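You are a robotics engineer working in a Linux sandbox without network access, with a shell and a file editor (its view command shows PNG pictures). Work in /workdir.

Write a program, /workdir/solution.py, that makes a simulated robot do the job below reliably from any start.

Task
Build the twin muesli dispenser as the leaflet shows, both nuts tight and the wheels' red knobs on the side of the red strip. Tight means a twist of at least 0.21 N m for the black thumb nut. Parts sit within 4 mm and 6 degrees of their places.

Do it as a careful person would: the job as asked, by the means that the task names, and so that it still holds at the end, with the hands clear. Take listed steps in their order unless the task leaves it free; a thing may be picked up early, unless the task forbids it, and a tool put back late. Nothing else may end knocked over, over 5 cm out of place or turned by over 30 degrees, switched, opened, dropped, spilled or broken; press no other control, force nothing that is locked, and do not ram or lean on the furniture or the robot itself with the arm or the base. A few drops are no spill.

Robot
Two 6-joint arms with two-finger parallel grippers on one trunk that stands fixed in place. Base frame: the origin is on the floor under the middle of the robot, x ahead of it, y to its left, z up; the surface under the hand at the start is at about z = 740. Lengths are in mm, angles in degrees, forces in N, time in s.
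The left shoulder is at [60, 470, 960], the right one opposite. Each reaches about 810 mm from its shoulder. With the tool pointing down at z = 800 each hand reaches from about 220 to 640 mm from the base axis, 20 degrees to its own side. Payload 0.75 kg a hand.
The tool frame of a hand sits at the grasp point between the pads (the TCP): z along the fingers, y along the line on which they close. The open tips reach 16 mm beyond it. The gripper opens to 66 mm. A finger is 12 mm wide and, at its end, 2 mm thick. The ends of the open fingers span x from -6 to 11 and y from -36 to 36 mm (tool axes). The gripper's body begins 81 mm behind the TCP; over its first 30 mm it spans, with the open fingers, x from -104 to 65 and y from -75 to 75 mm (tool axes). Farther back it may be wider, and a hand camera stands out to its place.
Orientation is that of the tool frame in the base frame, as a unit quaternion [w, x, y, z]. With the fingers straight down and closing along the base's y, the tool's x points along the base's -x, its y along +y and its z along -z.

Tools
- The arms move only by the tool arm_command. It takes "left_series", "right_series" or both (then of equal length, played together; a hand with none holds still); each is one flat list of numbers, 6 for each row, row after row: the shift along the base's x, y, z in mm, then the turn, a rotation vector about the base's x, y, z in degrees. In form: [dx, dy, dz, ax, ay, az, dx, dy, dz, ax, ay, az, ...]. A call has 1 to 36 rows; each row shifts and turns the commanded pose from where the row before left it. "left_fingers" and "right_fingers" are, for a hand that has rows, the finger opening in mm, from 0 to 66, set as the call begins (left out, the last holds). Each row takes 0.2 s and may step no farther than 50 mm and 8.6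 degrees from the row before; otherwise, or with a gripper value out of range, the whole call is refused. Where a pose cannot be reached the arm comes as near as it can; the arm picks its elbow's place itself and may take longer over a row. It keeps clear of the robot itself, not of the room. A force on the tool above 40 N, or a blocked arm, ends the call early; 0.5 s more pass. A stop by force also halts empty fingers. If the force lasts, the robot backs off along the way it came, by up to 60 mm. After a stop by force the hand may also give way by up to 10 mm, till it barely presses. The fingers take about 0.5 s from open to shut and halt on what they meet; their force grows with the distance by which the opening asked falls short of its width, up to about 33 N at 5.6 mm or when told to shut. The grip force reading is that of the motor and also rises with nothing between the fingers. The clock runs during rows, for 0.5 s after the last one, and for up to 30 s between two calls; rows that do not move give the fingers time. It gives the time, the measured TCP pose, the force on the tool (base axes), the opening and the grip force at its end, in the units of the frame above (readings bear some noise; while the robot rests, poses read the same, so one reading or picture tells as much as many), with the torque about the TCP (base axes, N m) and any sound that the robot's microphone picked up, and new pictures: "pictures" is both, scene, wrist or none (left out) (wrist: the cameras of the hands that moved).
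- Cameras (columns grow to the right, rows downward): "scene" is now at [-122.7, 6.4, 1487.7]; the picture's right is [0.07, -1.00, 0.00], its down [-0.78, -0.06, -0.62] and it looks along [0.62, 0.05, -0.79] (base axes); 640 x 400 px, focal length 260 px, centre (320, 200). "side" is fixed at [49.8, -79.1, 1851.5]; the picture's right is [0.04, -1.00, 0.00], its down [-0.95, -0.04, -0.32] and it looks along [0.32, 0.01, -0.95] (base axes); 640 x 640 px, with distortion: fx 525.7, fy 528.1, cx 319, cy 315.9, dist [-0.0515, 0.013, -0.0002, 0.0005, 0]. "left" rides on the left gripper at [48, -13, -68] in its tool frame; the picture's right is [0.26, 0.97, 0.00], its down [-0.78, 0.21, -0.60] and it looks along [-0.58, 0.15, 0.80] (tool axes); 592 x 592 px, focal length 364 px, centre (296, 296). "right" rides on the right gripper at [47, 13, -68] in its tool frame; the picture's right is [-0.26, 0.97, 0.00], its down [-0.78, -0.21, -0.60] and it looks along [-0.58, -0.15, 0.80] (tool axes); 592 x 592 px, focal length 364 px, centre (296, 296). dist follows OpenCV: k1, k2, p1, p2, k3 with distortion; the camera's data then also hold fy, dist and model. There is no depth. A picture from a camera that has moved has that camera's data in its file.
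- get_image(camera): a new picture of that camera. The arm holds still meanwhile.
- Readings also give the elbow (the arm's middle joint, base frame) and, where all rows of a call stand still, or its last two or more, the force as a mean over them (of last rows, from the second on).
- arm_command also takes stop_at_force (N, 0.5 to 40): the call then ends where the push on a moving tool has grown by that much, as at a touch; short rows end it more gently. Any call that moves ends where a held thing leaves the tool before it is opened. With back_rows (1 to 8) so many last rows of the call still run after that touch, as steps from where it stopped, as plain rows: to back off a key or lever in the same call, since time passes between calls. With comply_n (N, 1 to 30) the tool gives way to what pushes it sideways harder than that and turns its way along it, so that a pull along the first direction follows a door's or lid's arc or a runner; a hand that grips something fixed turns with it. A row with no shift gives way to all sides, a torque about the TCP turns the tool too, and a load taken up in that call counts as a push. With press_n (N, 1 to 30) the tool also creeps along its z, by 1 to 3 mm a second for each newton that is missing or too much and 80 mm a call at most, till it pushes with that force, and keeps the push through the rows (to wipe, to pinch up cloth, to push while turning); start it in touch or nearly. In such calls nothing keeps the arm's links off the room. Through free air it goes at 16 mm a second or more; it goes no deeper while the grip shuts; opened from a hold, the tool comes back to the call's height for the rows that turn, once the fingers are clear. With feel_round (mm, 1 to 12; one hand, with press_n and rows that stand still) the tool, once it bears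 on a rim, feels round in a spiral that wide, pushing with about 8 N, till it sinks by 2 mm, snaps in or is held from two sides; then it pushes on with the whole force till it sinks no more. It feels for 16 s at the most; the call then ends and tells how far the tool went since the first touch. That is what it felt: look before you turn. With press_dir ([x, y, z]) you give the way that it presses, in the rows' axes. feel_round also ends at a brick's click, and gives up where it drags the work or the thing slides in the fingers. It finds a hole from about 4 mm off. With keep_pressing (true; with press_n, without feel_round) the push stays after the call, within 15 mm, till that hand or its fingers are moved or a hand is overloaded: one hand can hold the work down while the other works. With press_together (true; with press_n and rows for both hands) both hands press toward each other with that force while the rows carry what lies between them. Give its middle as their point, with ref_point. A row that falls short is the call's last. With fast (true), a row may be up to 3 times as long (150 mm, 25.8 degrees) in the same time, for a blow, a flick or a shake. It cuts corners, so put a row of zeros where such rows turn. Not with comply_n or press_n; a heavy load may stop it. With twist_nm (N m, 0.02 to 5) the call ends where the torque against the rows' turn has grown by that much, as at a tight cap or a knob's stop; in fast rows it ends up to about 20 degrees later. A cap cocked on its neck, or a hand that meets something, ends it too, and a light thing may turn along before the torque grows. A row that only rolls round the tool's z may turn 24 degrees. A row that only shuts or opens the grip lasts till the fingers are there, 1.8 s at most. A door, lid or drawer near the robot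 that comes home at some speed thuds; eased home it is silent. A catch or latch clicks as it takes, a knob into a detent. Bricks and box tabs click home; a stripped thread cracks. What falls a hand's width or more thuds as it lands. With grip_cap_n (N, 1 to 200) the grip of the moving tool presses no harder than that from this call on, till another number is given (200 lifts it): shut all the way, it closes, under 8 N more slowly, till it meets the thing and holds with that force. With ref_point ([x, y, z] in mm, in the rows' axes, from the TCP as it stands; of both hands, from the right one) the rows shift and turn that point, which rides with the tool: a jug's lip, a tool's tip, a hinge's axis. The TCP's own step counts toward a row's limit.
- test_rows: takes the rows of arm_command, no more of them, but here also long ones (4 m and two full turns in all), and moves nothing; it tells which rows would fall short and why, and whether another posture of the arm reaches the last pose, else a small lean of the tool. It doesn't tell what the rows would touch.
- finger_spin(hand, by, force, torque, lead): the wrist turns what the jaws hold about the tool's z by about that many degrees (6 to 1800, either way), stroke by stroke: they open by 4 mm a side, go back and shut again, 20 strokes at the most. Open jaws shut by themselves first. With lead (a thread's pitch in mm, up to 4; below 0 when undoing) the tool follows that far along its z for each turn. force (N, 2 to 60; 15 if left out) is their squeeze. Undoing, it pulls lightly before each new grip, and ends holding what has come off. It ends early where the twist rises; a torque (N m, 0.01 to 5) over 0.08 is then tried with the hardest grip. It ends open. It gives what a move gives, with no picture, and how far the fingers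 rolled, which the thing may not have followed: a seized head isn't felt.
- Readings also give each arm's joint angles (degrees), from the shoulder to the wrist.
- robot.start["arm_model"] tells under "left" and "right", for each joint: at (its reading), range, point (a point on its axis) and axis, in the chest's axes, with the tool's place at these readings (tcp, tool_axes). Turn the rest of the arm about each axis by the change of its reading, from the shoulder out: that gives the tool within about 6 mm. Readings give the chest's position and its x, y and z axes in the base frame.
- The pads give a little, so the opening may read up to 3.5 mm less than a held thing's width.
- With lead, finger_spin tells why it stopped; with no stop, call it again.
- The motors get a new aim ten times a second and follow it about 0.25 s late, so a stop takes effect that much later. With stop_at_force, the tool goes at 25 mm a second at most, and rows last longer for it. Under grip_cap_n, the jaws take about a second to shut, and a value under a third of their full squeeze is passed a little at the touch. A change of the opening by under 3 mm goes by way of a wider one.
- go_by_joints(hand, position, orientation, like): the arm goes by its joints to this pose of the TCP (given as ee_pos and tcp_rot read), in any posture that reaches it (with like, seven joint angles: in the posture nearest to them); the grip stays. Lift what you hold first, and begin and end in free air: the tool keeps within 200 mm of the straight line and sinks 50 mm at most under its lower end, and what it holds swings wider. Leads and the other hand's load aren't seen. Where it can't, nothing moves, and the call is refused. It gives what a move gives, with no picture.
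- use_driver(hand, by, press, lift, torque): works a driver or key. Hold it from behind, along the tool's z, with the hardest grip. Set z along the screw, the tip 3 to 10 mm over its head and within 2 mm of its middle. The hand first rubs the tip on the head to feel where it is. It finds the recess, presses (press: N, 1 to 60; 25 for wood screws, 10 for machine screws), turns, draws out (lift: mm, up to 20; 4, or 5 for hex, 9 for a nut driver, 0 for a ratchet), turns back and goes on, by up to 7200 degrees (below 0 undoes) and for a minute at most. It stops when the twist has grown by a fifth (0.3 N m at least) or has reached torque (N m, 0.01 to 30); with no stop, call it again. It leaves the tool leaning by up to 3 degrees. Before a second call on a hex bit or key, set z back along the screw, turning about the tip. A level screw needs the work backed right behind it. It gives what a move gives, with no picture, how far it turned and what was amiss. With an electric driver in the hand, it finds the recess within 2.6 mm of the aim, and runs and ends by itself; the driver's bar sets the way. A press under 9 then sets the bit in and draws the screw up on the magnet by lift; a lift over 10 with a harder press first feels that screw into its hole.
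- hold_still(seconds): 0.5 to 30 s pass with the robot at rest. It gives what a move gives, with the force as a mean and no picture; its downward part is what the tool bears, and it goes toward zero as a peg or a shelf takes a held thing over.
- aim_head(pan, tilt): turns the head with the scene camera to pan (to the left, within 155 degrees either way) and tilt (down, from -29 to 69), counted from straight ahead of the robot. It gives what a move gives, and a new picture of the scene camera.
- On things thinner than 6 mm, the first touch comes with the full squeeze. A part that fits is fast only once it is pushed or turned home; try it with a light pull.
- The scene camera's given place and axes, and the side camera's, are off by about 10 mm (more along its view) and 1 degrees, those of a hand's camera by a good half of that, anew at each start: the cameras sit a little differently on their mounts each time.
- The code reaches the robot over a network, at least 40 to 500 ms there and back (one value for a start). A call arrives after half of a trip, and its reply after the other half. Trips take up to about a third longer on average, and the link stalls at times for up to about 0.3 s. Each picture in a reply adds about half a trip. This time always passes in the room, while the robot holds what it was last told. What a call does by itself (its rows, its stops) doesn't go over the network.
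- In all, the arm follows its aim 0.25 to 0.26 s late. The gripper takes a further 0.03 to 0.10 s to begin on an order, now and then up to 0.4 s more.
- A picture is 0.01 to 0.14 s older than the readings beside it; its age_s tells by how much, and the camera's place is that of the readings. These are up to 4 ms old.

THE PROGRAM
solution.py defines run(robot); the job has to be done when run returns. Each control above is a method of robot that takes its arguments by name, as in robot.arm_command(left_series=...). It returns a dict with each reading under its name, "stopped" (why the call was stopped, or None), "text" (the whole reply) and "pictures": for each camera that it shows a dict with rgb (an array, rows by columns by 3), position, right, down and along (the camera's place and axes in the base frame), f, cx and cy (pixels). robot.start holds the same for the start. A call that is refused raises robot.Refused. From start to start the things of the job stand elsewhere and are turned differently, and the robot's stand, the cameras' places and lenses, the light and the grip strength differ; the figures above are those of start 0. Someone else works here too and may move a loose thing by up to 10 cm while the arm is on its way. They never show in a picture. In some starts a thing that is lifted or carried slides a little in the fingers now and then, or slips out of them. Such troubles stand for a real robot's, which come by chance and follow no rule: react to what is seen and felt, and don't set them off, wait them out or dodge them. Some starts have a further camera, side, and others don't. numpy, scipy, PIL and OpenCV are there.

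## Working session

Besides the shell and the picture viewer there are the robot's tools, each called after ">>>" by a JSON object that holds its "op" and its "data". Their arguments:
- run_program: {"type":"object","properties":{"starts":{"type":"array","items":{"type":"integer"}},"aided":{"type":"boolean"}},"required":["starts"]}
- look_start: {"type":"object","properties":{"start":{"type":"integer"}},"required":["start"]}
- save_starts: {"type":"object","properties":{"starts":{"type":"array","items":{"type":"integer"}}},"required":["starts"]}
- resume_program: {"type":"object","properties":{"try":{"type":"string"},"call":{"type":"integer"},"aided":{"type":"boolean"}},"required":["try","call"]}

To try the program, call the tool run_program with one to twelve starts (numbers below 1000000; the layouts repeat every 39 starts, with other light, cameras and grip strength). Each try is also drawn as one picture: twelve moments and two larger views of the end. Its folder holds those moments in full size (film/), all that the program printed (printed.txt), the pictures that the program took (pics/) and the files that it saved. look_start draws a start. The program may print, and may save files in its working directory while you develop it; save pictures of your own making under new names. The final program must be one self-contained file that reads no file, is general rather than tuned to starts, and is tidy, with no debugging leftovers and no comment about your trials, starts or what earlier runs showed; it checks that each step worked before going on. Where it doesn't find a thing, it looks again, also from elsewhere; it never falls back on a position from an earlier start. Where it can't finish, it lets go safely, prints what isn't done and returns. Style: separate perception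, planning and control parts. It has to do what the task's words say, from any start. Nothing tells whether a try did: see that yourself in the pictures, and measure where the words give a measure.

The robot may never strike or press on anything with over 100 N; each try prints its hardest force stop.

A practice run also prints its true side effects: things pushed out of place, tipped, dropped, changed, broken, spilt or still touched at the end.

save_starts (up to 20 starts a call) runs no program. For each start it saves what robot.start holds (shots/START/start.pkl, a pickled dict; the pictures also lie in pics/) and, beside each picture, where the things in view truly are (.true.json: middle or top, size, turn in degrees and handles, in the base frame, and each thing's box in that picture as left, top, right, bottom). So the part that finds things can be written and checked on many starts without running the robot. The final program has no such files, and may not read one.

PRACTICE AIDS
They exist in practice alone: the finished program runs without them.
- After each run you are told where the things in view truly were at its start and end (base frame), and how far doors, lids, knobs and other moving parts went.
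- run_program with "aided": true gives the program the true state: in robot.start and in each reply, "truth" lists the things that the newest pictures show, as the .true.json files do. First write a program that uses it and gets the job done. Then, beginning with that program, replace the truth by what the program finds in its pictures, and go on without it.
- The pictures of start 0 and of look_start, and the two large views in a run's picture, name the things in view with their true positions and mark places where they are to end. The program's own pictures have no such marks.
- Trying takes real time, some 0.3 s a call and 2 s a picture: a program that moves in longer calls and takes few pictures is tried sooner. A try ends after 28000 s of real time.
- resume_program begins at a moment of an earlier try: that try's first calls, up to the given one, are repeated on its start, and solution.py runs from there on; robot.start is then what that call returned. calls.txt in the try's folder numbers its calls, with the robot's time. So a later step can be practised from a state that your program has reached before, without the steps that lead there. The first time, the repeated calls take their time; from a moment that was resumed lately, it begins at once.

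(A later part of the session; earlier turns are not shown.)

>>> {"op": "run_program", "data": {"starts": [57,58,60,61,64,50,56,41,42,59,63,66], "aided": true}}

```text
start 57: the program ran to its end; ended at 1903 s after 495 calls; force stops 0; side effects: none; picture: runs/019_start57/film.png
truly, at the start (base frame, mm): dispenser base middle [509.0, 138.0, 801.0], turned -88.0 degrees; wooden yoke middle [367.0, 102.0, 745.0], turned -86.0 degrees; portion cup middle [634.0, 498.0, 761.0], turned 102.0 degrees; black pillar middle [688.0, 327.0, 780.0], turned -37.0 degrees; wheel chamber middle [547.0, 419.0, 777.0], turned 159.0 degrees; paddle wheel middle [467.0, 422.0, 758.0], turned 6.0 degrees; clear hopper middle [648.0, 183.0, 794.0], turned 76.0 degrees; hopper lid middle [415.0, 573.0, 756.0], turned 25.0 degrees; portion cup middle [665.0, -62.0, 761.0], turned -110.0 degrees; black pillar middle [649.0, -143.0, 780.0], turned -101.0 degrees; wheel chamber middle [561.0, -150.0, 777.0], turned 8.0 degrees; paddle wheel middle [388.0, -249.0, 758.0], turned -57.0 degrees; clear hopper middle [539.0, -348.0, 794.0], turned 12.0 degrees; hopper lid middle [419.0, -389.0, 756.0], turned 92.0 degrees; black thumb nut middle [618.0, 66.0, 748.0], turned -179.0 degrees; black thumb nut middle [580.0, -219.0, 748.0], turned -64.0 degrees
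truly, at the end (base frame, mm): dispenser base middle [508.0, 138.0, 801.0], turned -88.0 degrees; wooden yoke middle [509.0, 138.0, 839.0], turned -88.0 degrees; portion cup middle [506.0, 188.0, 775.0], turned 45.0 degrees; black pillar middle [502.0, 273.0, 794.0], turned -74.0 degrees; wheel chamber middle [507.0, 188.0, 869.0], turned 93.0 degrees; paddle wheel middle [498.0, 186.0, 872.0], turned -87.0 degrees; clear hopper middle [508.0, 187.0, 952.0], turned 3.0 degrees; hopper lid middle [509.0, 187.0, 1014.0], turned 38.0 degrees; portion cup middle [512.0, 89.0, 775.0], turned -127.0 degrees; black pillar middle [515.0, 3.0, 794.0], turned -88.0 degrees; wheel chamber middle [511.0, 87.0, 869.0], turned 92.0 degrees; paddle wheel middle [501.0, 86.0, 872.0], turned -88.0 degrees; clear hopper middle [511.0, 86.0, 952.0], turned 92.0 degrees; hopper lid middle [511.0, 86.0, 1014.0], turned 44.0 degrees; black thumb nut middle [503.0, 273.0, 852.0], turned 36.0 degrees; black thumb nut middle [515.0, 3.0, 852.0], turned -71.0 degrees
[223] twists 0.29 0.31 0.33 0.41
[370] twists 0.00 0.38 0.47 0.40
[438] Setback: there is no way to take the hopper to its place.
[495] The dispenser is built.
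calls 495 sim 1903 real 3568 cpu 481

start 58: the program ran to its end; ended at 1447 s after 406 calls; force stops 0; side effects: none; picture: runs/019_start58/film.png
truly, at the start (base frame, mm): dispenser base middle [469.0, -33.0, 801.0], turned -89.0 degrees; wooden yoke middle [356.0, -47.0, 745.0], turned -93.0 degrees; portion cup middle [591.0, 123.0, 761.0], turned 34.0 degrees; black pillar middle [580.0, 3.0, 780.0], turned -161.0 degrees; wheel chamber middle [679.0, 253.0, 777.0], turned 76.0 degrees; paddle wheel middle [334.0, 254.0, 758.0], turned 68.0 degrees; clear hopper middle [523.0, 228.0, 794.0], turned -9.0 degrees; hopper lid middle [596.0, 404.0, 756.0], turned -1.0 degrees; portion cup middle [386.0, -318.0, 761.0], turned -46.0 degrees; black pillar middle [470.0, -281.0, 780.0], turned 155.0 degrees; wheel chamber middle [611.0, -448.0, 777.0], turned -76.0 degrees; paddle wheel middle [318.0, -404.0, 758.0], turned -84.0 degrees; clear hopper middle [612.0, -325.0, 794.0], turned 103.0 degrees; hopper lid middle [459.0, -489.0, 756.0], turned 89.0 degrees; black thumb nut middle [331.0, 392.0, 748.0], turned 51.0 degrees; black thumb nut middle [588.0, -76.0, 748.0], turned -109.0 degrees
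truly, at the end (base frame, mm): dispenser base middle [468.0, -34.0, 801.0], turned -89.0 degrees; wooden yoke middle [468.0, -34.0, 839.0], turned -89.0 degrees; portion cup middle [468.0, 15.0, 775.0], turned 6.0 degrees; black pillar middle [465.0, 101.0, 794.0], turned 164.0 degrees; wheel chamber middle [468.0, 16.0, 869.0], turned 91.0 degrees; paddle wheel middle [458.0, 16.0, 872.0], turned -89.0 degrees; clear hopper middle [468.0, 17.0, 952.0], turned 1.0 degrees; hopper lid middle [469.0, 17.0, 1014.0], turned 11.0 degrees; portion cup middle [471.0, -83.0, 775.0], turned 47.0 degrees; black pillar middle [472.0, -168.0, 794.0], turned 167.0 degrees; wheel chamber middle [470.0, -84.0, 869.0], turned -89.0 degrees; paddle wheel middle [460.0, -83.0, 872.0], turned -89.0 degrees; clear hopper middle [470.0, -84.0, 952.0], turned -179.0 degrees; hopper lid middle [470.0, -84.0, 1014.0], turned 71.0 degrees; black thumb nut middle [466.0, 101.0, 852.0], turned -95.0 degrees; black thumb nut middle [471.0, -169.0, 852.0], turned 98.0 degrees
[177] twists 0.26 0.31 0.32 0.39
[277] twists 0.27 0.32 0.35 0.42
[361] Setback: the hopper is no longer where it was.
[406] The dispenser is built.
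calls 406 sim 1447 real 2881 cpu 369

start 60: the program ran to its end; ended at 1481 s after 397 calls; force stops 0; side effects: none; picture: runs/019_start60/film.png
truly, at the start (base frame, mm): dispenser base middle [376.0, 105.0, 801.0], turned -97.0 degrees; wooden yoke middle [221.0, 98.0, 745.0], turned -93.0 degrees; portion cup middle [374.0, 350.0, 761.0], turned -100.0 degrees; black pillar middle [602.0, 489.0, 780.0], turned -164.0 degrees; wheel chamber middle [536.0, 150.0, 777.0], turned 72.0 degrees; paddle wheel middle [219.0, 318.0, 758.0], turned -59.0 degrees; clear hopper middle [511.0, 355.0, 794.0], turned -139.0 degrees; hopper lid middle [402.0, 532.0, 756.0], turned 148.0 degrees; portion cup middle [290.0, -341.0, 761.0], turned 81.0 degrees; black pillar middle [499.0, -24.0, 780.0], turned -121.0 degrees; wheel chamber middle [448.0, -120.0, 777.0], turned -31.0 degrees; paddle wheel middle [335.0, -249.0, 758.0], turned -73.0 degrees; clear hopper middle [531.0, -246.0, 794.0], turned -74.0 degrees; hopper lid middle [313.0, -454.0, 756.0], turned -108.0 degrees; black thumb nut middle [265.0, 422.0, 748.0], turned 71.0 degrees; black thumb nut middle [274.0, -155.0, 748.0], turned 21.0 degrees
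truly, at the end (base frame, mm): dispenser base middle [376.0, 105.0, 801.0], turned -97.0 degrees; wooden yoke middle [377.0, 105.0, 839.0], turned 83.0 degrees; portion cup middle [383.0, 154.0, 775.0], turned -127.0 degrees; black pillar middle [392.0, 239.0, 794.0], turned 167.0 degrees; wheel chamber middle [383.0, 154.0, 869.0], turned 83.0 degrees; paddle wheel middle [373.0, 155.0, 872.0], turned -97.0 degrees; clear hopper middle [383.0, 153.0, 952.0], turned 173.0 degrees; hopper lid middle [383.0, 153.0, 1014.0], turned 31.0 degrees; portion cup middle [371.0, 57.0, 775.0], turned 14.0 degrees; black pillar middle [360.0, -29.0, 794.0], turned -105.0 degrees; wheel chamber middle [371.0, 55.0, 869.0], turned 83.0 degrees; paddle wheel middle [361.0, 55.0, 872.0], turned -97.0 degrees; clear hopper middle [371.0, 55.0, 952.0], turned -7.0 degrees; hopper lid middle [371.0, 55.0, 1014.0], turned -165.0 degrees; black thumb nut middle [392.0, 239.0, 852.0], turned 17.0 degrees; black thumb nut middle [361.0, -29.0, 852.0], turned -15.0 degrees
[192] twists 0.28 0.28 0.37 0.35
[276] twists 0.31 0.33 0.35 0.35
[397] The dispenser is built.
calls 397 sim 1481 real 2944 cpu 360

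start 61: the program ran to its end; ended at 1599 s after 406 calls; force stops 0; side effects: none; picture: runs/019_start61/film.png
truly, at the start (base frame, mm): dispenser base middle [417.0, -35.0, 801.0], turned -88.0 degrees; wooden yoke middle [302.0, -32.0, 745.0], turned -92.0 degrees; portion cup middle [386.0, 200.0, 761.0], turned -30.0 degrees; black pillar middle [315.0, 388.0, 780.0], turned -90.0 degrees; wheel chamber middle [402.0, 303.0, 777.0], turned 21.0 degrees; paddle wheel middle [549.0, 445.0, 758.0], turned 66.0 degrees; clear hopper middle [536.0, 321.0, 794.0], turned -59.0 degrees; hopper lid middle [419.0, 488.0, 756.0], turned 53.0 degrees; portion cup middle [313.0, -293.0, 761.0], turned -56.0 degrees; black pillar middle [554.0, -16.0, 780.0], turned 91.0 degrees; wheel chamber middle [556.0, -144.0, 777.0], turned 17.0 degrees; paddle wheel middle [591.0, -493.0, 758.0], turned -144.0 degrees; clear hopper middle [560.0, -250.0, 794.0], turned 18.0 degrees; hopper lid middle [349.0, -508.0, 756.0], turned 74.0 degrees; black thumb nut middle [547.0, 33.0, 748.0], turned 139.0 degrees; black thumb nut middle [456.0, -287.0, 748.0], turned -166.0 degrees
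truly, at the end (base frame, mm): dispenser base middle [416.0, -35.0, 801.0], turned -88.0 degrees; wooden yoke middle [417.0, -35.0, 839.0], turned -88.0 degrees; portion cup middle [416.0, 15.0, 775.0], turned 2.0 degrees; black pillar middle [412.0, 100.0, 794.0], turned -117.0 degrees; wheel chamber middle [415.0, 14.0, 869.0], turned 91.0 degrees; paddle wheel middle [407.0, 13.0, 872.0], turned -89.0 degrees; clear hopper middle [416.0, 14.0, 952.0], turned -89.0 degrees; hopper lid middle [416.0, 14.0, 1014.0], turned 85.0 degrees; portion cup middle [419.0, -84.0, 775.0], turned -44.0 degrees; black pillar middle [420.0, -170.0, 794.0], turned 44.0 degrees; wheel chamber middle [418.0, -85.0, 869.0], turned -88.0 degrees; paddle wheel middle [408.0, -86.0, 872.0], turned -88.0 degrees; clear hopper middle [417.0, -85.0, 952.0], turned 2.0 degrees; hopper lid middle [417.0, -84.0, 1014.0], turned 26.0 degrees; black thumb nut middle [412.0, 100.0, 852.0], turned 88.0 degrees; black thumb nut middle [421.0, -170.0, 852.0], turned 124.0 degrees
[182] twists 0.35 0.32 0.31 0.34
[282] twists 0.29 0.30 0.28 0.26
[287] Setback: the chamber is not where it was.
[406] The dispenser is built.
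calls 406 sim 1599 real 3097 cpu 426

start 64: the program ran to its end; ended at 1930 s after 485 calls; force stops 0; side effects: none; picture: runs/019_start64/film.png
truly, at the start (base frame, mm): dispenser base middle [477.0, 114.0, 801.0], turned -94.0 degrees; wooden yoke middle [311.0, 141.0, 745.0], turned -97.0 degrees; portion cup middle [492.0, 343.0, 761.0], turned -64.0 degrees; black pillar middle [577.0, 105.0, 780.0], turned -73.0 degrees; wheel chamber middle [342.0, 511.0, 777.0], turned -112.0 degrees; paddle wheel middle [348.0, 369.0, 758.0], turned -96.0 degrees; clear hopper middle [651.0, 484.0, 794.0], turned -90.0 degrees; hopper lid middle [514.0, 509.0, 756.0], turned 138.0 degrees; portion cup middle [315.0, -145.0, 761.0], turned -110.0 degrees; black pillar middle [615.0, 55.0, 780.0], turned 30.0 degrees; wheel chamber middle [598.0, -60.0, 777.0], turned 84.0 degrees; paddle wheel middle [654.0, -157.0, 758.0], turned 108.0 degrees; clear hopper middle [531.0, -404.0, 794.0], turned -156.0 degrees; hopper lid middle [347.0, -360.0, 756.0], turned 42.0 degrees; black thumb nut middle [606.0, 241.0, 748.0], turned -102.0 degrees; black thumb nut middle [545.0, -172.0, 748.0], turned 21.0 degrees
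truly, at the end (base frame, mm): dispenser base middle [476.0, 113.0, 801.0], turned -94.0 degrees; wooden yoke middle [477.0, 113.0, 839.0], turned -94.0 degrees; portion cup middle [480.0, 163.0, 775.0], turned -87.0 degrees; black pillar middle [485.0, 248.0, 794.0], turned -46.0 degrees; wheel chamber middle [481.0, 163.0, 869.0], turned -94.0 degrees; paddle wheel middle [471.0, 164.0, 872.0], turned -94.0 degrees; clear hopper middle [482.0, 162.0, 952.0], turned -93.0 degrees; hopper lid middle [482.0, 162.0, 1014.0], turned 95.0 degrees; portion cup middle [475.0, 63.0, 775.0], turned -53.0 degrees; black pillar middle [468.0, -21.0, 794.0], turned 26.0 degrees; wheel chamber middle [474.0, 64.0, 869.0], turned 86.0 degrees; paddle wheel middle [464.0, 65.0, 872.0], turned -94.0 degrees; clear hopper middle [475.0, 64.0, 952.0], turned 176.0 degrees; hopper lid middle [475.0, 65.0, 1014.0], turned 178.0 degrees; black thumb nut middle [485.0, 248.0, 852.0], turned -104.0 degrees; black thumb nut middle [468.0, -21.0, 852.0], turned 18.0 degrees
[177] twists 0.31 0.31 0.34 0.37
[307] twists 0.33 0.08 0.31 0.39
[392] Setback: there is no free way for the right arm.
[409] Setback: the hopper has slid too far in the fingers.
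[485] The dispenser is built.
calls 485 sim 1930 real 3884 cpu 711

start 50: the program ran to its end; ended at 1621 s after 430 calls; force stops 0; side effects: none; picture: runs/019_start50/film.png
truly, at the start (base frame, mm): dispenser base middle [563.0, 50.0, 801.0], turned 92.0 degrees; wooden yoke middle [326.0, 39.0, 745.0], turned -87.0 degrees; portion cup middle [585.0, 256.0, 761.0], turned 93.0 degrees; black pillar middle [462.0, 179.0, 780.0], turned -22.0 degrees; wheel chamber middle [445.0, 443.0, 777.0], turned 101.0 degrees; paddle wheel middle [389.0, 324.0, 758.0], turned 70.0 degrees; clear hopper middle [541.0, 510.0, 794.0], turned -6.0 degrees; hopper lid middle [320.0, 504.0, 756.0], turned 99.0 degrees; portion cup middle [540.0, -167.0, 761.0], turned -87.0 degrees; black pillar middle [344.0, -266.0, 780.0], turned -110.0 degrees; wheel chamber middle [441.0, -229.0, 777.0], turned 98.0 degrees; paddle wheel middle [344.0, -196.0, 758.0], turned 98.0 degrees; clear hopper middle [656.0, -324.0, 794.0], turned -157.0 degrees; hopper lid middle [708.0, -158.0, 756.0], turned -114.0 degrees; black thumb nut middle [474.0, 271.0, 748.0], turned -31.0 degrees; black thumb nut middle [529.0, -277.0, 748.0], turned -155.0 degrees
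truly, at the end (base frame, mm): dispenser base middle [563.0, 50.0, 801.0], turned 93.0 degrees; wooden yoke middle [562.0, 50.0, 839.0], turned -87.0 degrees; portion cup middle [561.0, 99.0, 775.0], turned 77.0 degrees; black pillar middle [554.0, 184.0, 794.0], turned -4.0 degrees; wheel chamber middle [560.0, 99.0, 869.0], turned -87.0 degrees; paddle wheel middle [389.0, 324.0, 758.0], turned 70.0 degrees; clear hopper middle [541.0, 510.0, 794.0], turned -6.0 degrees; hopper lid middle [320.0, 504.0, 756.0], turned 99.0 degrees; portion cup middle [565.0, 0.0, 775.0], turned -63.0 degrees; black pillar middle [569.0, -85.0, 794.0], turned -18.0 degrees; wheel chamber middle [565.0, 0.0, 869.0], turned 94.0 degrees; paddle wheel middle [344.0, -196.0, 758.0], turned 98.0 degrees; clear hopper middle [656.0, -324.0, 794.0], turned -157.0 degrees; hopper lid middle [708.0, -158.0, 756.0], turned -114.0 degrees; black thumb nut middle [555.0, 184.0, 852.0], turned -122.0 degrees; black thumb nut middle [569.0, -85.0, 852.0], turned 105.0 degrees
[249] twists -0.16 0.38 0.40 0.44
[250] Setback: the right arm fell short of its aim.
[355] twists 0.33 -0.05 0.35 0.41
[401] Setback: there is no way to take the wheel to its place.
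[430] Not done: the wheel at -50 mm along the base, the wheel at +...
calls 430 sim 1621 real 3281 cpu 463

start 56: the program ran to its end; ended at 688 s after 147 calls; force stops 0; side effects: none; picture: runs/019_start56/film.png
truly, at the start (base frame, mm): dispenser base middle [475.0, 30.0, 801.0], turned -93.0 degrees; wooden yoke middle [358.0, 113.0, 745.0], turned -91.0 degrees; portion cup middle [495.0, 571.0, 761.0], turned 16.0 degrees; black pillar middle [506.0, 436.0, 780.0], turned -27.0 degrees; wheel chamber middle [379.0, 389.0, 777.0], turned -22.0 degrees; paddle wheel middle [608.0, 199.0, 758.0], turned 10.0 degrees; clear hopper middle [635.0, 494.0, 794.0], turned 71.0 degrees; hopper lid middle [375.0, 492.0, 756.0], turned -98.0 degrees; portion cup middle [343.0, -157.0, 761.0], turned -145.0 degrees; black pillar middle [506.0, -338.0, 780.0], turned 135.0 degrees; wheel chamber middle [419.0, -278.0, 777.0], turned 148.0 degrees; paddle wheel middle [644.0, -169.0, 758.0], turned 137.0 degrees; clear hopper middle [643.0, -435.0, 794.0], turned -25.0 degrees; hopper lid middle [346.0, -414.0, 756.0], turned -161.0 degrees; black thumb nut middle [580.0, -22.0, 748.0], turned 3.0 degrees; black thumb nut middle [422.0, -171.0, 748.0], turned -51.0 degrees
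truly, at the end (base frame, mm): dispenser base middle [475.0, 30.0, 801.0], turned -93.0 degrees; wooden yoke middle [476.0, 29.0, 839.0], turned -93.0 degrees; portion cup middle [479.0, 79.0, 775.0], turned -47.0 degrees; black pillar middle [483.0, 164.0, 794.0], turned -58.0 degrees; wheel chamber middle [379.0, 389.0, 777.0], turned -22.0 degrees; paddle wheel middle [472.0, 298.0, 758.0], turned 59.0 degrees; clear hopper middle [635.0, 494.0, 794.0], turned 71.0 degrees; hopper lid middle [375.0, 492.0, 756.0], turned -98.0 degrees; portion cup middle [473.0, -20.0, 775.0], turned -87.0 degrees; black pillar middle [467.0, -105.0, 794.0], turned 161.0 degrees; wheel chamber middle [419.0, -278.0, 777.0], turned 148.0 degrees; paddle wheel middle [471.0, -402.0, 758.0], turned -58.0 degrees; clear hopper middle [643.0, -435.0, 794.0], turned -25.0 degrees; hopper lid middle [346.0, -414.0, 756.0], turned -161.0 degrees; black thumb nut middle [636.0, -2.0, 748.0], turned 3.0 degrees; black thumb nut middle [422.0, -171.0, 748.0], turned -51.0 degrees
[14] Setback: there is no way to take the nut to its place.
[147] Not done: the nut at -135 mm along the base, the nut at +135...
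calls 147 sim 688 real 1405 cpu 259

start 41: the program ran to its end; ended at 1495 s after 398 calls; force stops 0; side effects: none; picture: runs/019_start41/film.png
truly, at the start (base frame, mm): dispenser base middle [419.0, -29.0, 801.0], turned -91.0 degrees; wooden yoke middle [276.0, 1.0, 745.0], turned -82.0 degrees; portion cup middle [535.0, 85.0, 761.0], turned -18.0 degrees; black pillar middle [395.0, 498.0, 780.0], turned -94.0 degrees; wheel chamber middle [507.0, 208.0, 777.0], turned 117.0 degrees; paddle wheel middle [326.0, 238.0, 758.0], turned -2.0 degrees; clear hopper middle [462.0, 364.0, 794.0], turned 111.0 degrees; hopper lid middle [321.0, 360.0, 756.0], turned 48.0 degrees; portion cup middle [562.0, -180.0, 761.0], turned 130.0 degrees; black pillar middle [516.0, -75.0, 780.0], turned -67.0 degrees; wheel chamber middle [332.0, -247.0, 777.0], turned -166.0 degrees; paddle wheel middle [340.0, -322.0, 758.0], turned -97.0 degrees; clear hopper middle [558.0, -437.0, 794.0], turned -7.0 degrees; hopper lid middle [366.0, -469.0, 756.0], turned 76.0 degrees; black thumb nut middle [402.0, 198.0, 748.0], turned -38.0 degrees; black thumb nut middle [533.0, -8.0, 748.0], turned -22.0 degrees
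truly, at the end (base frame, mm): dispenser base middle [419.0, -29.0, 801.0], turned -91.0 degrees; wooden yoke middle [420.0, -28.0, 839.0], turned -91.0 degrees; portion cup middle [421.0, 20.0, 775.0], turned -39.0 degrees; black pillar middle [421.0, 106.0, 794.0], turned -136.0 degrees; wheel chamber middle [421.0, 21.0, 869.0], turned 89.0 degrees; paddle wheel middle [410.0, 21.0, 872.0], turned -91.0 degrees; clear hopper middle [421.0, 21.0, 952.0], turned 89.0 degrees; hopper lid middle [421.0, 22.0, 1014.0], turned 117.0 degrees; portion cup middle [418.0, -79.0, 775.0], turned 149.0 degrees; black pillar middle [417.0, -164.0, 794.0], turned -72.0 degrees; wheel chamber middle [418.0, -79.0, 869.0], turned 89.0 degrees; paddle wheel middle [408.0, -78.0, 872.0], turned -91.0 degrees; clear hopper middle [418.0, -79.0, 952.0], turned -1.0 degrees; hopper lid middle [418.0, -79.0, 1014.0], turned 24.0 degrees; black thumb nut middle [422.0, 106.0, 852.0], turned -76.0 degrees; black thumb nut middle [417.0, -164.0, 852.0], turned -133.0 degrees
[181] twists 0.26 0.31 0.35 0.39
[277] twists 0.27 0.33 0.38 0.36
[398] The dispenser is built.
calls 398 sim 1494 real 2977 cpu 367

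start 42: the program ran to its end; ended at 1405 s after 401 calls; force stops 0; side effects: none; picture: runs/019_start42/film.png
truly, at the start (base frame, mm): dispenser base middle [464.0, -55.0, 801.0], turned -92.0 degrees; wooden yoke middle [336.0, -66.0, 745.0], turned -85.0 degrees; portion cup middle [592.0, -78.0, 761.0], turned 90.0 degrees; black pillar middle [463.0, 450.0, 780.0], turned -109.0 degrees; wheel chamber middle [585.0, 132.0, 777.0], turned -139.0 degrees; paddle wheel middle [325.0, 155.0, 758.0], turned 153.0 degrees; clear hopper middle [714.0, 269.0, 794.0], turned 74.0 degrees; hopper lid middle [377.0, 277.0, 756.0], turned -22.0 degrees; portion cup middle [409.0, -449.0, 761.0], turned 82.0 degrees; black pillar middle [487.0, -496.0, 780.0], turned 164.0 degrees; wheel chamber middle [450.0, -288.0, 777.0], turned 69.0 degrees; paddle wheel middle [592.0, -280.0, 758.0], turned 122.0 degrees; clear hopper middle [578.0, -446.0, 794.0], turned -13.0 degrees; hopper lid middle [539.0, -585.0, 756.0], turned 61.0 degrees; black thumb nut middle [472.0, 156.0, 748.0], turned -110.0 degrees; black thumb nut middle [394.0, -366.0, 748.0], turned 114.0 degrees
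truly, at the end (base frame, mm): dispenser base middle [463.0, -55.0, 801.0], turned -92.0 degrees; wooden yoke middle [463.0, -55.0, 839.0], turned -92.0 degrees; portion cup middle [466.0, -4.0, 775.0], turned 118.0 degrees; black pillar middle [468.0, 80.0, 794.0], turned -151.0 degrees; wheel chamber middle [465.0, -5.0, 869.0], turned -92.0 degrees; paddle wheel middle [455.0, -6.0, 872.0], turned -92.0 degrees; clear hopper middle [466.0, -5.0, 952.0], turned -2.0 degrees; hopper lid middle [466.0, -4.0, 1014.0], turned -164.0 degrees; portion cup middle [462.0, -105.0, 775.0], turned 120.0 degrees; black pillar middle [459.0, -190.0, 794.0], turned -161.0 degrees; wheel chamber middle [462.0, -104.0, 869.0], turned 88.0 degrees; paddle wheel middle [454.0, -103.0, 872.0], turned -92.0 degrees; clear hopper middle [462.0, -104.0, 952.0], turned -2.0 degrees; hopper lid middle [462.0, -104.0, 1014.0], turned 78.0 degrees; black thumb nut middle [468.0, 80.0, 852.0], turned -115.0 degrees; black thumb nut middle [459.0, -190.0, 852.0], turned 87.0 degrees
[178] twists 0.27 0.31 0.36 0.35
[276] twists 0.27 0.32 0.34 0.39
[401] The dispenser is built.
calls 401 sim 1405 real 2873 cpu 375

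start 59: the program ran to its end; ended at 1564 s after 384 calls; force stops 0; side effects: none; picture: runs/019_start59/film.png
truly, at the start (base frame, mm): dispenser base middle [470.0, 25.0, 801.0], turned -90.0 degrees; wooden yoke middle [315.0, 14.0, 745.0], turned -88.0 degrees; portion cup middle [328.0, 264.0, 761.0], turned 157.0 degrees; black pillar middle [337.0, 349.0, 780.0], turned -71.0 degrees; wheel chamber middle [589.0, 131.0, 777.0], turned 89.0 degrees; paddle wheel middle [476.0, 260.0, 758.0], turned -77.0 degrees; clear hopper middle [609.0, 364.0, 794.0], turned -22.0 degrees; hopper lid middle [507.0, 490.0, 756.0], turned 76.0 degrees; portion cup middle [333.0, -185.0, 761.0], turned -90.0 degrees; black pillar middle [580.0, -115.0, 780.0], turned 49.0 degrees; wheel chamber middle [476.0, -270.0, 777.0], turned 142.0 degrees; paddle wheel middle [343.0, -262.0, 758.0], turned 99.0 degrees; clear hopper middle [501.0, -417.0, 794.0], turned -172.0 degrees; hopper lid middle [355.0, -376.0, 756.0], turned -167.0 degrees; black thumb nut middle [379.0, 445.0, 748.0], turned 15.0 degrees; black thumb nut middle [400.0, -180.0, 748.0], turned 162.0 degrees
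truly, at the end (base frame, mm): dispenser base middle [470.0, 25.0, 801.0], turned -90.0 degrees; wooden yoke middle [470.0, 26.0, 839.0], turned -90.0 degrees; portion cup middle [470.0, 75.0, 775.0], turned 117.0 degrees; black pillar middle [470.0, 160.0, 794.0], turned -82.0 degrees; wheel chamber middle [470.0, 75.0, 869.0], turned 90.0 degrees; paddle wheel middle [460.0, 74.0, 872.0], turned -90.0 degrees; clear hopper middle [471.0, 75.0, 952.0], turned -90.0 degrees; hopper lid middle [471.0, 75.0, 1014.0], turned -13.0 degrees; portion cup middle [470.0, -25.0, 775.0], turned -130.0 degrees; black pillar middle [470.0, -110.0, 794.0], turned 50.0 degrees; wheel chamber middle [471.0, -24.0, 869.0], turned 90.0 degrees; paddle wheel middle [461.0, -24.0, 872.0], turned -90.0 degrees; clear hopper middle [471.0, -24.0, 952.0], turned -90.0 degrees; hopper lid middle [472.0, -24.0, 1014.0], turned 113.0 degrees; black thumb nut middle [470.0, 160.0, 852.0], turned -28.0 degrees; black thumb nut middle [471.0, -110.0, 852.0], turned 152.0 degrees
[14] Setback: the cup is not where it was.
[186] twists 0.30 0.29 0.34 0.40
[273] twists 0.27 0.33 0.35 0.41
[384] The dispenser is built.
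calls 384 sim 1564 real 2991 cpu 365

start 63: the program ran to its end; ended at 1562 s after 441 calls; force stops 0; side effects: none; picture: runs/019_start63/film.png
truly, at the start (base frame, mm): dispenser base middle [469.0, 55.0, 801.0], turned 62.0 degrees; wooden yoke middle [270.0, 28.0, 745.0], turned -95.0 degrees; portion cup middle [444.0, 317.0, 761.0], turned 169.0 degrees; black pillar middle [635.0, 485.0, 780.0], turned 132.0 degrees; wheel chamber middle [289.0, 488.0, 777.0], turned 178.0 degrees; paddle wheel middle [412.0, 443.0, 758.0], turned 4.0 degrees; clear hopper middle [543.0, 397.0, 794.0], turned -106.0 degrees; hopper lid middle [274.0, 288.0, 756.0], turned -85.0 degrees; portion cup middle [597.0, -243.0, 761.0], turned 52.0 degrees; black pillar middle [283.0, -226.0, 780.0], turned 175.0 degrees; wheel chamber middle [460.0, -201.0, 777.0], turned -163.0 degrees; paddle wheel middle [360.0, -201.0, 758.0], turned -95.0 degrees; clear hopper middle [633.0, -372.0, 794.0], turned 101.0 degrees; hopper lid middle [336.0, -400.0, 756.0], turned 28.0 degrees; black thumb nut middle [406.0, 535.0, 748.0], turned -89.0 degrees; black thumb nut middle [344.0, -280.0, 748.0], turned -126.0 degrees
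truly, at the end (base frame, mm): dispenser base middle [466.0, 56.0, 801.0], turned 63.0 degrees; wooden yoke middle [466.0, 57.0, 839.0], turned -117.0 degrees; portion cup middle [490.0, 100.0, 775.0], turned 124.0 degrees; black pillar middle [528.0, 176.0, 794.0], turned 96.0 degrees; wheel chamber middle [488.0, 101.0, 869.0], turned -117.0 degrees; paddle wheel middle [496.0, 97.0, 872.0], turned 63.0 degrees; clear hopper middle [488.0, 101.0, 952.0], turned -117.0 degrees; hopper lid middle [489.0, 101.0, 1014.0], turned 18.0 degrees; portion cup middle [444.0, 13.0, 775.0], turned 75.0 degrees; black pillar middle [405.0, -63.0, 794.0], turned 177.0 degrees; wheel chamber middle [443.0, 12.0, 869.0], turned -117.0 degrees; paddle wheel middle [452.0, 8.0, 872.0], turned 63.0 degrees; clear hopper middle [443.0, 11.0, 952.0], turned 153.0 degrees; hopper lid middle [443.0, 11.0, 1014.0], turned 161.0 degrees; black thumb nut middle [528.0, 177.0, 852.0], turned -149.0 degrees; black thumb nut middle [404.0, -63.0, 852.0], turned -123.0 degrees
[159] twists 0.26 0.31 0.36 0.42
[286] twists 0.29 0.27 0.35 0.42
[296] Setback: the right arm was stopped (stopped in row 8 (right hand): the held thing left the tool; the commanded
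[441] The dispenser is built.
calls 441 sim 1562 real 3101 cpu 403

start 66: the program ran to its end; ended at 1492 s after 416 calls; force stops 0; side effects: none; picture: runs/019_start66/film.png
truly, at the start (base frame, mm): dispenser base middle [483.0, 21.0, 801.0], turned -89.0 degrees; wooden yoke middle [354.0, 43.0, 745.0], turned -93.0 degrees; portion cup middle [596.0, 239.0, 761.0], turned -144.0 degrees; black pillar middle [489.0, 413.0, 780.0], turned -90.0 degrees; wheel chamber middle [699.0, 293.0, 777.0], turned 129.0 degrees; paddle wheel middle [337.0, 280.0, 758.0], turned -26.0 degrees; clear hopper middle [530.0, 508.0, 794.0], turned -118.0 degrees; hopper lid middle [375.0, 456.0, 756.0], turned -126.0 degrees; portion cup middle [296.0, -167.0, 761.0], turned -91.0 degrees; black pillar middle [533.0, -335.0, 780.0], turned -144.0 degrees; wheel chamber middle [352.0, -471.0, 777.0], turned 102.0 degrees; paddle wheel middle [620.0, -104.0, 758.0], turned 136.0 degrees; clear hopper middle [517.0, -436.0, 794.0], turned 96.0 degrees; hopper lid middle [381.0, -338.0, 756.0], turned -16.0 degrees; black thumb nut middle [580.0, 129.0, 748.0], turned 105.0 degrees; black thumb nut middle [632.0, -283.0, 748.0], turned 101.0 degrees
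truly, at the end (base frame, mm): dispenser base middle [480.0, 21.0, 801.0], turned -90.0 degrees; wooden yoke middle [481.0, 21.0, 839.0], turned -90.0 degrees; portion cup middle [482.0, 71.0, 775.0], turned -175.0 degrees; black pillar middle [481.0, 155.0, 794.0], turned -109.0 degrees; wheel chamber middle [482.0, 70.0, 869.0], turned 90.0 degrees; paddle wheel middle [473.0, 70.0, 872.0], turned -90.0 degrees; clear hopper middle [482.0, 71.0, 952.0], turned -180.0 degrees; hopper lid middle [483.0, 70.0, 1014.0], turned -76.0 degrees; portion cup middle [481.0, -28.0, 775.0], turned -42.0 degrees; black pillar middle [481.0, -114.0, 794.0], turned -84.0 degrees; wheel chamber middle [482.0, -29.0, 869.0], turned -90.0 degrees; paddle wheel middle [472.0, -28.0, 872.0], turned -90.0 degrees; clear hopper middle [482.0, -29.0, 952.0], turned 180.0 degrees; hopper lid middle [482.0, -29.0, 1014.0], turned 114.0 degrees; black thumb nut middle [481.0, 156.0, 852.0], turned -145.0 degrees; black thumb nut middle [480.0, -114.0, 852.0], turned 80.0 degrees
[201] twists 0.30 0.32 0.33 0.39
[306] twists 0.26 0.28 0.34 0.43
[416] The dispenser is built.
calls 416 sim 1492 real 2955 cpu 368
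```

```bash
cd /workdir; for s in 50 56 57 64; do echo "== $s"; grep "PRINT\|PREPARE\|PICK" runs/019_start$s/log.txt | cut -c1-170 | awk -v s=$s '{ if (s==56 && NR>14) exit; print }' | (if [ $s = 56 ]; then cat; else tail -22; fi); done
```

```text
== 50
[16 107s] PREPARE None 4s
[18 120s] PICK cup right [ 538.1 -164.9  761.2] lean 0 tilt 30 drop 0.0 q [ 39.8  34.4  90.4 -31.4  36.8  66.4]
[33 170s] PICK cup left [578.8 258.6 761.1] lean 0 tilt 20 drop 0.0 q [-19.6  34.3  86.2  -9.2  39.5  24.5]
[46 215s] PICK pillar right [ 343.  -266.6  780.1] lean 0 tilt 30 drop 0.0 q [ 53.9  18.4 111.  -27.2  68.  131.7]
[61 267s] PICK pillar left [457.  179.6 780. ] lean 0 tilt 10 drop 0.0 q [-36.3  25.8  91.5   0.2  51.    1.4]
[75 313s] PICK yoke left [322.3  38.8 745. ] lean 0 tilt 30 drop 0.0 q [-50.4  27.  109.7 -43.4  23.2  71.6]
[98 395s] PICK nut right [ 527.6 -275.4  748.4] lean 0 tilt 20 drop 0.0 q [ 11.8  37.2  85.3  26.2  55.9 -89.3]
[250 894s] PRINT Setback: the right arm fell short of its aim.
[255 914s] PREPARE None 3s
[257 927s] PICK nut left [468.9 271.9 748.5] lean 0 tilt 10 drop 0.0 q [-24.1  25.9 103.4  -5.4  39.6  27.9]
[360 1264s] PICK chamber right [ 439.4 -229.2  777.1] lean 0 tilt 45 drop 0.0 q [ 46.2  13.  133.7 -97.   27.2 131.4]
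[382 1345s] PICK chamber left [438.3 443.7 777.2] lean 0 tilt 20 drop 0.0 q [ -1.5  30.5  87.4  -2.6  79.3 -14.6]
[401 1414s] PRINT Setback: there is no way to take the wheel to its place.
[405 1440s] PREPARE None 6s
[409 1468s] PREPARE None 6s
[413 1497s] PREPARE None 6s
[417 1524s] PREPARE None 5s
[421 1552s] PREPARE None 5s
[425 1579s] PREPARE None 5s
[429 1607s] PREPARE None 6s
[430 1621s] PRINT Not done: the wheel at -50 mm along the base, the wheel at +...
== 56
[13 92s] PREPARE ('nut', array([583.5, -19.5, 748.5]), array([475., 250., 740.])) 7s
[14 108s] PRINT Setback: there is no way to take the nut to its place.
[18 130s] PREPARE ('wheel', array([610.2, 201.8, 758.7]), array([466.3, 305. , 758.7])) 22s
[20 162s] PICK wheel left [610.2 202.  758.6] lean 60 tilt 18 drop 0 q [-29.6  50.4  57.3   1.5  54.5  50.2]
[29 189s] PREPARE ('wheel', array([ 648.4, -165.5,  758.6]), array([ 483.7, -395. ,  758.7])) 15s
[31 214s] PICK wheel right [ 648.2 -165.7  758.6] lean 0 tilt 33 drop 0 q [ 29.6  53.4  57.7  -6.4  38.4 -22.2]
[42 268s] PREPARE None 3s
[44 282s] PICK cup left [496.8 573.5 761.2] lean 0 tilt 10 drop 0.0 q [ 14.3  22.5 105.5  -2.1  42.7   5.1]
[59 330s] PICK cup right [ 347.6 -155.3  761.1] lean 0 tilt 20 drop 0.0 q [ 57.2  19.4 113.7 -27.2  40.8  73.1]
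[71 374s] PICK pillar left [507.6 438.4 779.9] lean 0 tilt 0 drop 0.0 q [-3.8 25.8 90.7 -0.8 63.8 -3.8]
[86 421s] PICK pillar right [ 511.7 -335.9  780. ] lean 0 tilt 10 drop 0.0 q [16.7 22.9 96.8 -1.3 52.6  3.2]
[103 473s] PICK yoke left [361.8 114.3 745. ] lean 0 tilt 20 drop 0.0 q [-41.4  25.8 107.1 -26.1  36.5  68.4]
[122 544s] PREPARE None 3s
[126 566s] PREPARE None 2s
== 57
[47 229s] PICK chamber right [ 559.2 -148.1  777. ] lean 0 tilt 10 drop 0.0 q [ 29.   55.   39.5   8.1  82.9 -66. ]
[57 261s] PREPARE None 5s
[59 278s] PICK cup left [630.2 499.6 761.3] lean 0 tilt 10 drop 0.0 q [ 1.  43.5 67.3  4.7 58.5 -9.7]
[72 327s] PICK cup right [662.8 -60.8 761.2] lean 0 tilt 50 drop 0.0 q [ 32.2  52.6  68.6  32.3  11.8 -34. ]
[87 398s] PICK pillar left [685.3 328.9 780. ] lean 0 tilt 20 drop 0.0 q [-14.5  47.7  54.5   4.3  56.9  -5.2]
[101 447s] PICK pillar right [ 476.1 -274.2  780. ] lean 0 tilt 30 drop 0.0 q [ 39.2  18.2 111.4 -42.   42.4  92.3]
[115 501s] PICK yoke left [364.7 102.3 745. ] lean 0 tilt 10 drop 0.0 q [-48.3  30.2  95.9  -5.2  45.1  42.6]
[129 556s] PICK nut left [375.3 300.2 748.5] lean 0 tilt 0 drop 0.0 q [-30.1  17.6 117.1   3.1  44.1  10.5]
[228 887s] PICK nut right [374.8 -99.6 748.4] lean 0 tilt 30 drop 0.0 q [ 65.4  39.1  85.7 -35.7  63.2 117.4]
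[374 1387s] PICK chamber left [543.6 419.8 777.1] lean 0 tilt 0 drop 0.0 q [ -6.6  32.3  81.    3.1  65.2 -76. ]
[387 1434s] PICK chamber left [452.1 -99.6 776.9] lean 0 tilt 35 drop 0.0 q [-55.6  47.7  62.2  -2.6  34.2   8.5]
[400 1486s] PICK wheel left [462.8 423.3 758.6] lean 0 tilt 10 drop 0 q [ -18.4   27.2   99.5   14.3   56.7 -121. ]
[412 1533s] PICK wheel right [ 387.6 -248.6  758.5] lean 60 tilt 18 drop 0 q [ 46.4  14.4 124.4 -28.9  39.1  37.5]
[426 1587s] PICK hopper left [645.4 184.2 794.1] lean 0 tilt 20 drop 0.0 q [-28.   46.5  50.4  13.8  64.4 -32.5]
[438 1640s] PRINT Setback: there is no way to take the hopper to its place.
[442 1660s] PREPARE ('hopper', array([ 538.7, -347. ,  794.1]), array([375.,   0., 740.])) 3s
[443 1668s] PICK hopper right [ 538.6 -347.   794.1] lean 0 tilt 10 drop 0.0 q [19.7 24.1 87.3 -2.8 59.2 12.6]
[452 1703s] PREPARE None 0s
[454 1716s] PICK hopper left [375.2   0.8 793.9] lean 0 tilt 20 drop 0.0 q [-61.5  29.3  81.3   3.7  48.5  -1.9]
[464 1762s] PICK lid left [410.6 574.  756. ] lean 0 tilt 10 drop 0.0 q [ 21.4  15.  119.5 -10.9  41.8  81.5]
[477 1812s] PICK lid right [ 418.7 -387.5  755.8] lean 0 tilt 60 drop 0.0 q [ -16.3   46.3   92.1   42.7   88.6 -143.9]
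[495 1903s] PRINT The dispenser is built.
== 64
[47 236s] PICK pillar left [580.1 113.3 780. ] lean 0 tilt 20 drop 0.0 q [-33.4  44.2  60.4  -4.6  55.4  -7.3]
[62 284s] PICK pillar left [618.1  63.8 780. ] lean 0 tilt 30 drop 0.0 q [-33.3  49.9  53.2 -10.7  47.1   5.6]
[76 329s] PICK yoke left [313.  146.  744.7] lean 0 tilt 0 drop 0.0 q [-50.5  24.7 104.8  -7.2  50.2  42.8]
[92 383s] PICK nut left [606.8 249.6 748.4] lean 0 tilt 10 drop 0.0 q [-18.5  48.4  60.4 -11.   61.3  20.2]
[182 683s] PICK nut right [ 551.1 -164.3  748.4] lean 0 tilt 20 drop 0.0 q [31.5 38.1 83.4 -1.  40.7 -0.3]
[314 1168s] PICK chamber left [299.9 458.4 777. ] lean 0 tilt 0 drop 0.0 q [ -0.3  -7.1 139.5  -7.7  47.6  19.6]
[331 1231s] PICK chamber right [603.  -51.7 776.9] lean 0 tilt 40 drop 0.0 q [ 23.5  56.5  47.1  39.7  62.9 -79.2]
[346 1286s] PICK wheel left [347.4 374.5 758.2] lean 0 tilt 18 drop 0 q [-35.6   3.7 140.5  22.5  38.6 -55.6]
[360 1337s] PICK wheel right [ 375.5 -249.5  758.7] lean 0 tilt 20 drop 0 q [ 51.9  25.8 105.4 -21.7  61.6 121.2]
[374 1388s] PICK hopper left [649.1 493.4 793.5] lean 0 tilt 10 drop 0.0 q [  2.9  39.4  59.9 -12.4  71.8  31.2]
[388 1438s] PICK hopper right [ 539.2 -396.4  794.1] lean 0 tilt 40 drop 0.0 q [ 26.   45.9  60.  -38.2  90.1 109.4]
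[392 1451s] PRINT Setback: there is no free way for the right arm.
[404 1560s] PREPARE None 0s
[405 1579s] PICK hopper right [ 450.  -225.8  794. ] lean 0 tilt 40 drop 0.0 q [   9.8   20.   106.6   44.1   67.7 -121.3]
[409 1593s] PRINT Setback: the hopper has slid too far in the fingers.
[420 1639s] PREPARE None 0s
[421 1651s] PICK hopper right [ 450.6 -224.8  794. ] lean 0 tilt 40 drop 0.0 q [ 52.   35.1  80.5 -41.2  77.7 109.2]
[438 1720s] PREPARE None 0s
[439 1732s] PICK hopper right [ 450.  -224.9  794. ] lean 0 tilt 40 drop 0.0 q [ 52.   34.6  81.3 -41.2  77.4 109.4]
[458 1816s] PICK lid left [511.5 516.  755.7] lean 0 tilt 10 drop 0.0 q [  7.4  23.7 104.7  -6.   41.   -6.4]
[469 1859s] PICK lid right [ 353.5 -354.3  755.9] lean 0 tilt 45 drop 0.0 q [ 48.2  30.8 110.8 -35.4  75.7 146.6]
[485 1930s] PRINT The dispenser is built.
```

View /workdir/runs/019_start56/film.png

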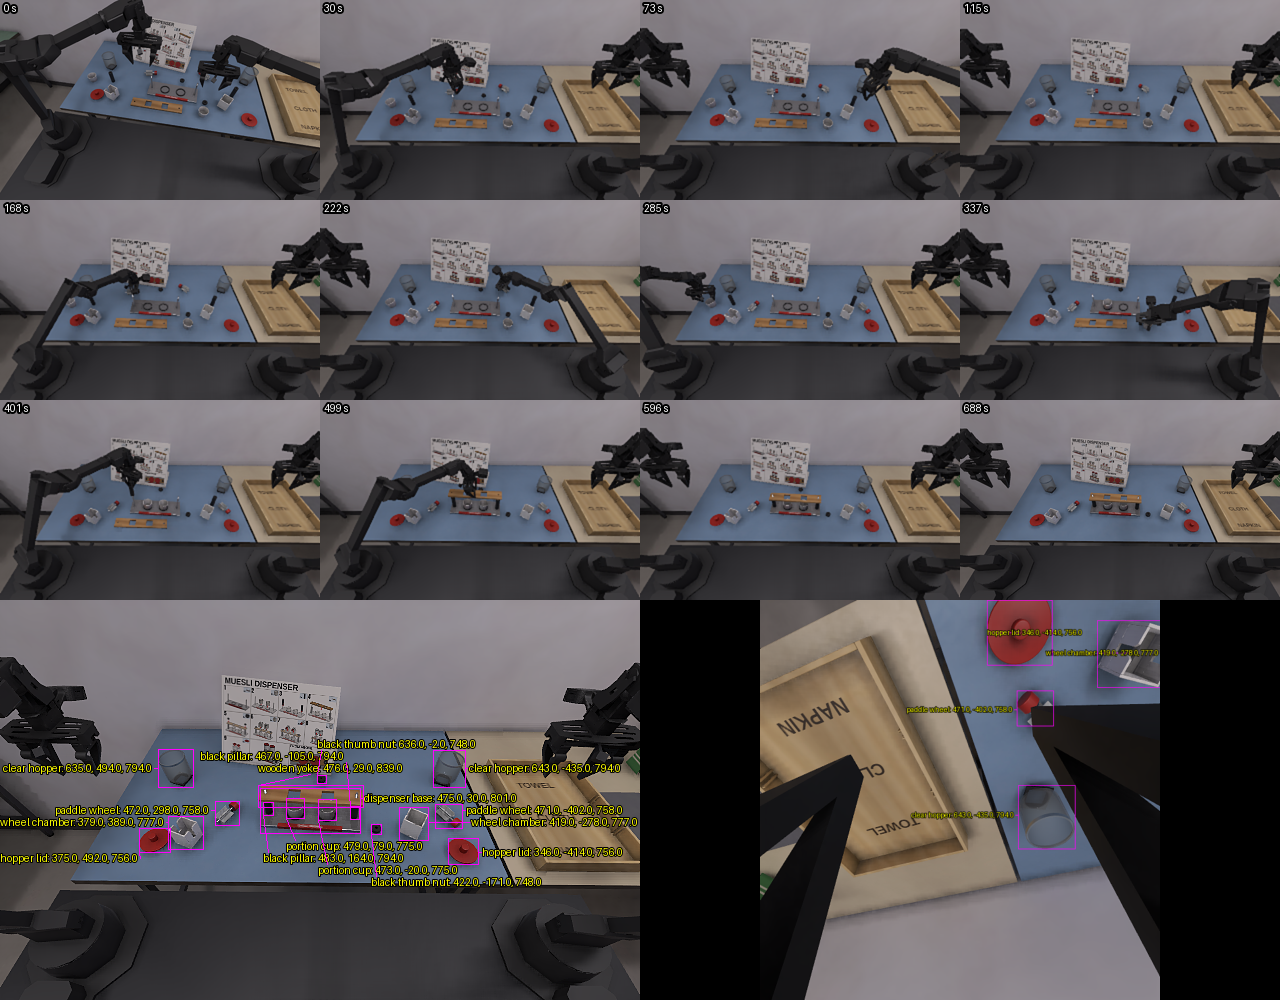

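```bash
cd /workdir/dev; export OMP_NUM_THREADS=1; cat scene.py | head -60; cat t_person.py; ls ../shots | sort -n | tr '\n' ' '; ls ../runs/019_start50/state* | tail -12 | tr '\n' ' '; ls ../runs/019_start56/state* | tr '\n' ' '
```

```text
from t_mock import *
def scene(k):
    S=pickle.load(open(f'/workdir/shots/{k}/start.pkl','rb'))
    W=World(S)
    for t in truth_of(k):
        th=[x for x in W.all(NAMES[t['name']]) if not x.located][0];th.local=truth_pose(t);th.located=th.sure=True
    lf=W.all(LEAFLET)[0];x,y,a=LF.get(k,(max([640]+[t.local[0,3]+65 for t in W.things if t.located and abs(t.local[1,3])<230]),0,0));lf.local=pose((x,y,740),about(2,a));lf.located=lf.sure=True
    for th in W.things:
        if not th.located: th.local=pose((600,520*(1 if W.all(th.kind)[0].local[1,3]<0 else -1),740))@th.kind.rests[0];th.located=th.sure=True
    W.mat=np.array([(x,y,740.) for x in (245,935) for y in (-590,600)])
    return W,Planner(W),Agenda(W)
def table(site):
    for h in site.hands:
        for g,grip in enumerate(site.grips):
            s=site.strains[h][g].min()
            if np.isfinite(s): print(h.name,g,carry(grip.tool,PAD).round(),'tilt %.0f'%(180-lean(grip.tool)),'strain %.1f'%s,'best %.1f'%site.best(h,g)[0])
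from scene import *
rng=np.random.default_rng(int(os.environ.get('SEED',0)))
def clear(W,th,T):
    c=carry(T,th.shape.middle)
    return 215<c[0]<665 and abs(c[1])<570 and min(gap_between((th.shape,T),o.body(),20) for o in W.things if o is not th)>=12
for k in map(int,sys.argv[1:]):
    W,P,A=scene(k); settled=set(); out=[]; t0=time.time()
    def trial(th,tag):
        T0=th.local
        for _ in range(30):
            T=shifted(T0,about(2,rng.uniform(0,360))[:,0]*rng.uniform(50,100))
            if clear(W,th,T): break
        else: return
        th.local=T; saved={t:t.local for t in W.things}; hops=0; ok=False
        for hops in range(4):
            sites=P.forecast(A); s,t=sites[th]
            if transfer(s,t) or (tag=='early' and s.usable()): ok=True;break
            m,g=P.preparation(A,set(W.things)-{th})
            if m is None: break
            m.local=g.local
        if not ok or hops: out.append('%s:%s%s%s(%s)'%('ok%d'%hops if ok else 'FAIL',tag,th.kind.name,carry(T,th.shape.middle)[:2].round(),'usable' if P.site(th).usable() else 'hemmed'))
        for t,l in saved.items(): t.local=l
        th.local=T0; return 1
    n=0
    for _ in range(8):
        th,g=P.preparation(A,settled)
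        if th is None: break
        n+=trial(th,'early') or 0; th.local=g.local; settled.add(th)
    for place in A.places:
        th=A.part_for(place)
        n+=trial(th,'') or 0
        A.fill(place,th); place.tight=place.step.kind is NUT; th.reset(place.local(),np.zeros(6),W.base)
    print(k,n,'%.0fs'%(time.time()-t0),out,flush=True)
0 1 2 3 4 5 6 7 8 9 10 11 12 13 14 15 16 17 18 19 20 21 22 23 24 25 26 27 28 ../runs/019_start50/state255.bin ../runs/019_start50/state268.bin ../runs/019_start50/state357.bin ../runs/019_start50/state380.bin ../runs/019_start50/state401.bin ../runs/019_start50/state405.bin ../runs/019_start50/state409.bin ../runs/019_start50/state413.bin ../runs/019_start50/state417.bin ../runs/019_start50/state421.bin ../runs/019_start50/state425.bin ../runs/019_start50/state429.bin ../runs/019_start56/state000.bin ../runs/019_start56/state014.bin ../runs/019_start56/state042.bin ../runs/019_start56/state057.bin ../runs/019_start56/state069.bin ../runs/019_start56/state084.bin ../runs/019_start56/state101.bin ../runs/019_start56/state118.bin ../runs/019_start56/state122.bin ../runs/019_start56/state126.bin ../runs/019_start56/state130.bin ../runs/019_start56/state134.bin ../runs/019_start56/state138.bin ../runs/019_start56/state142.bin ../runs/019_start56/state146.bin 
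```

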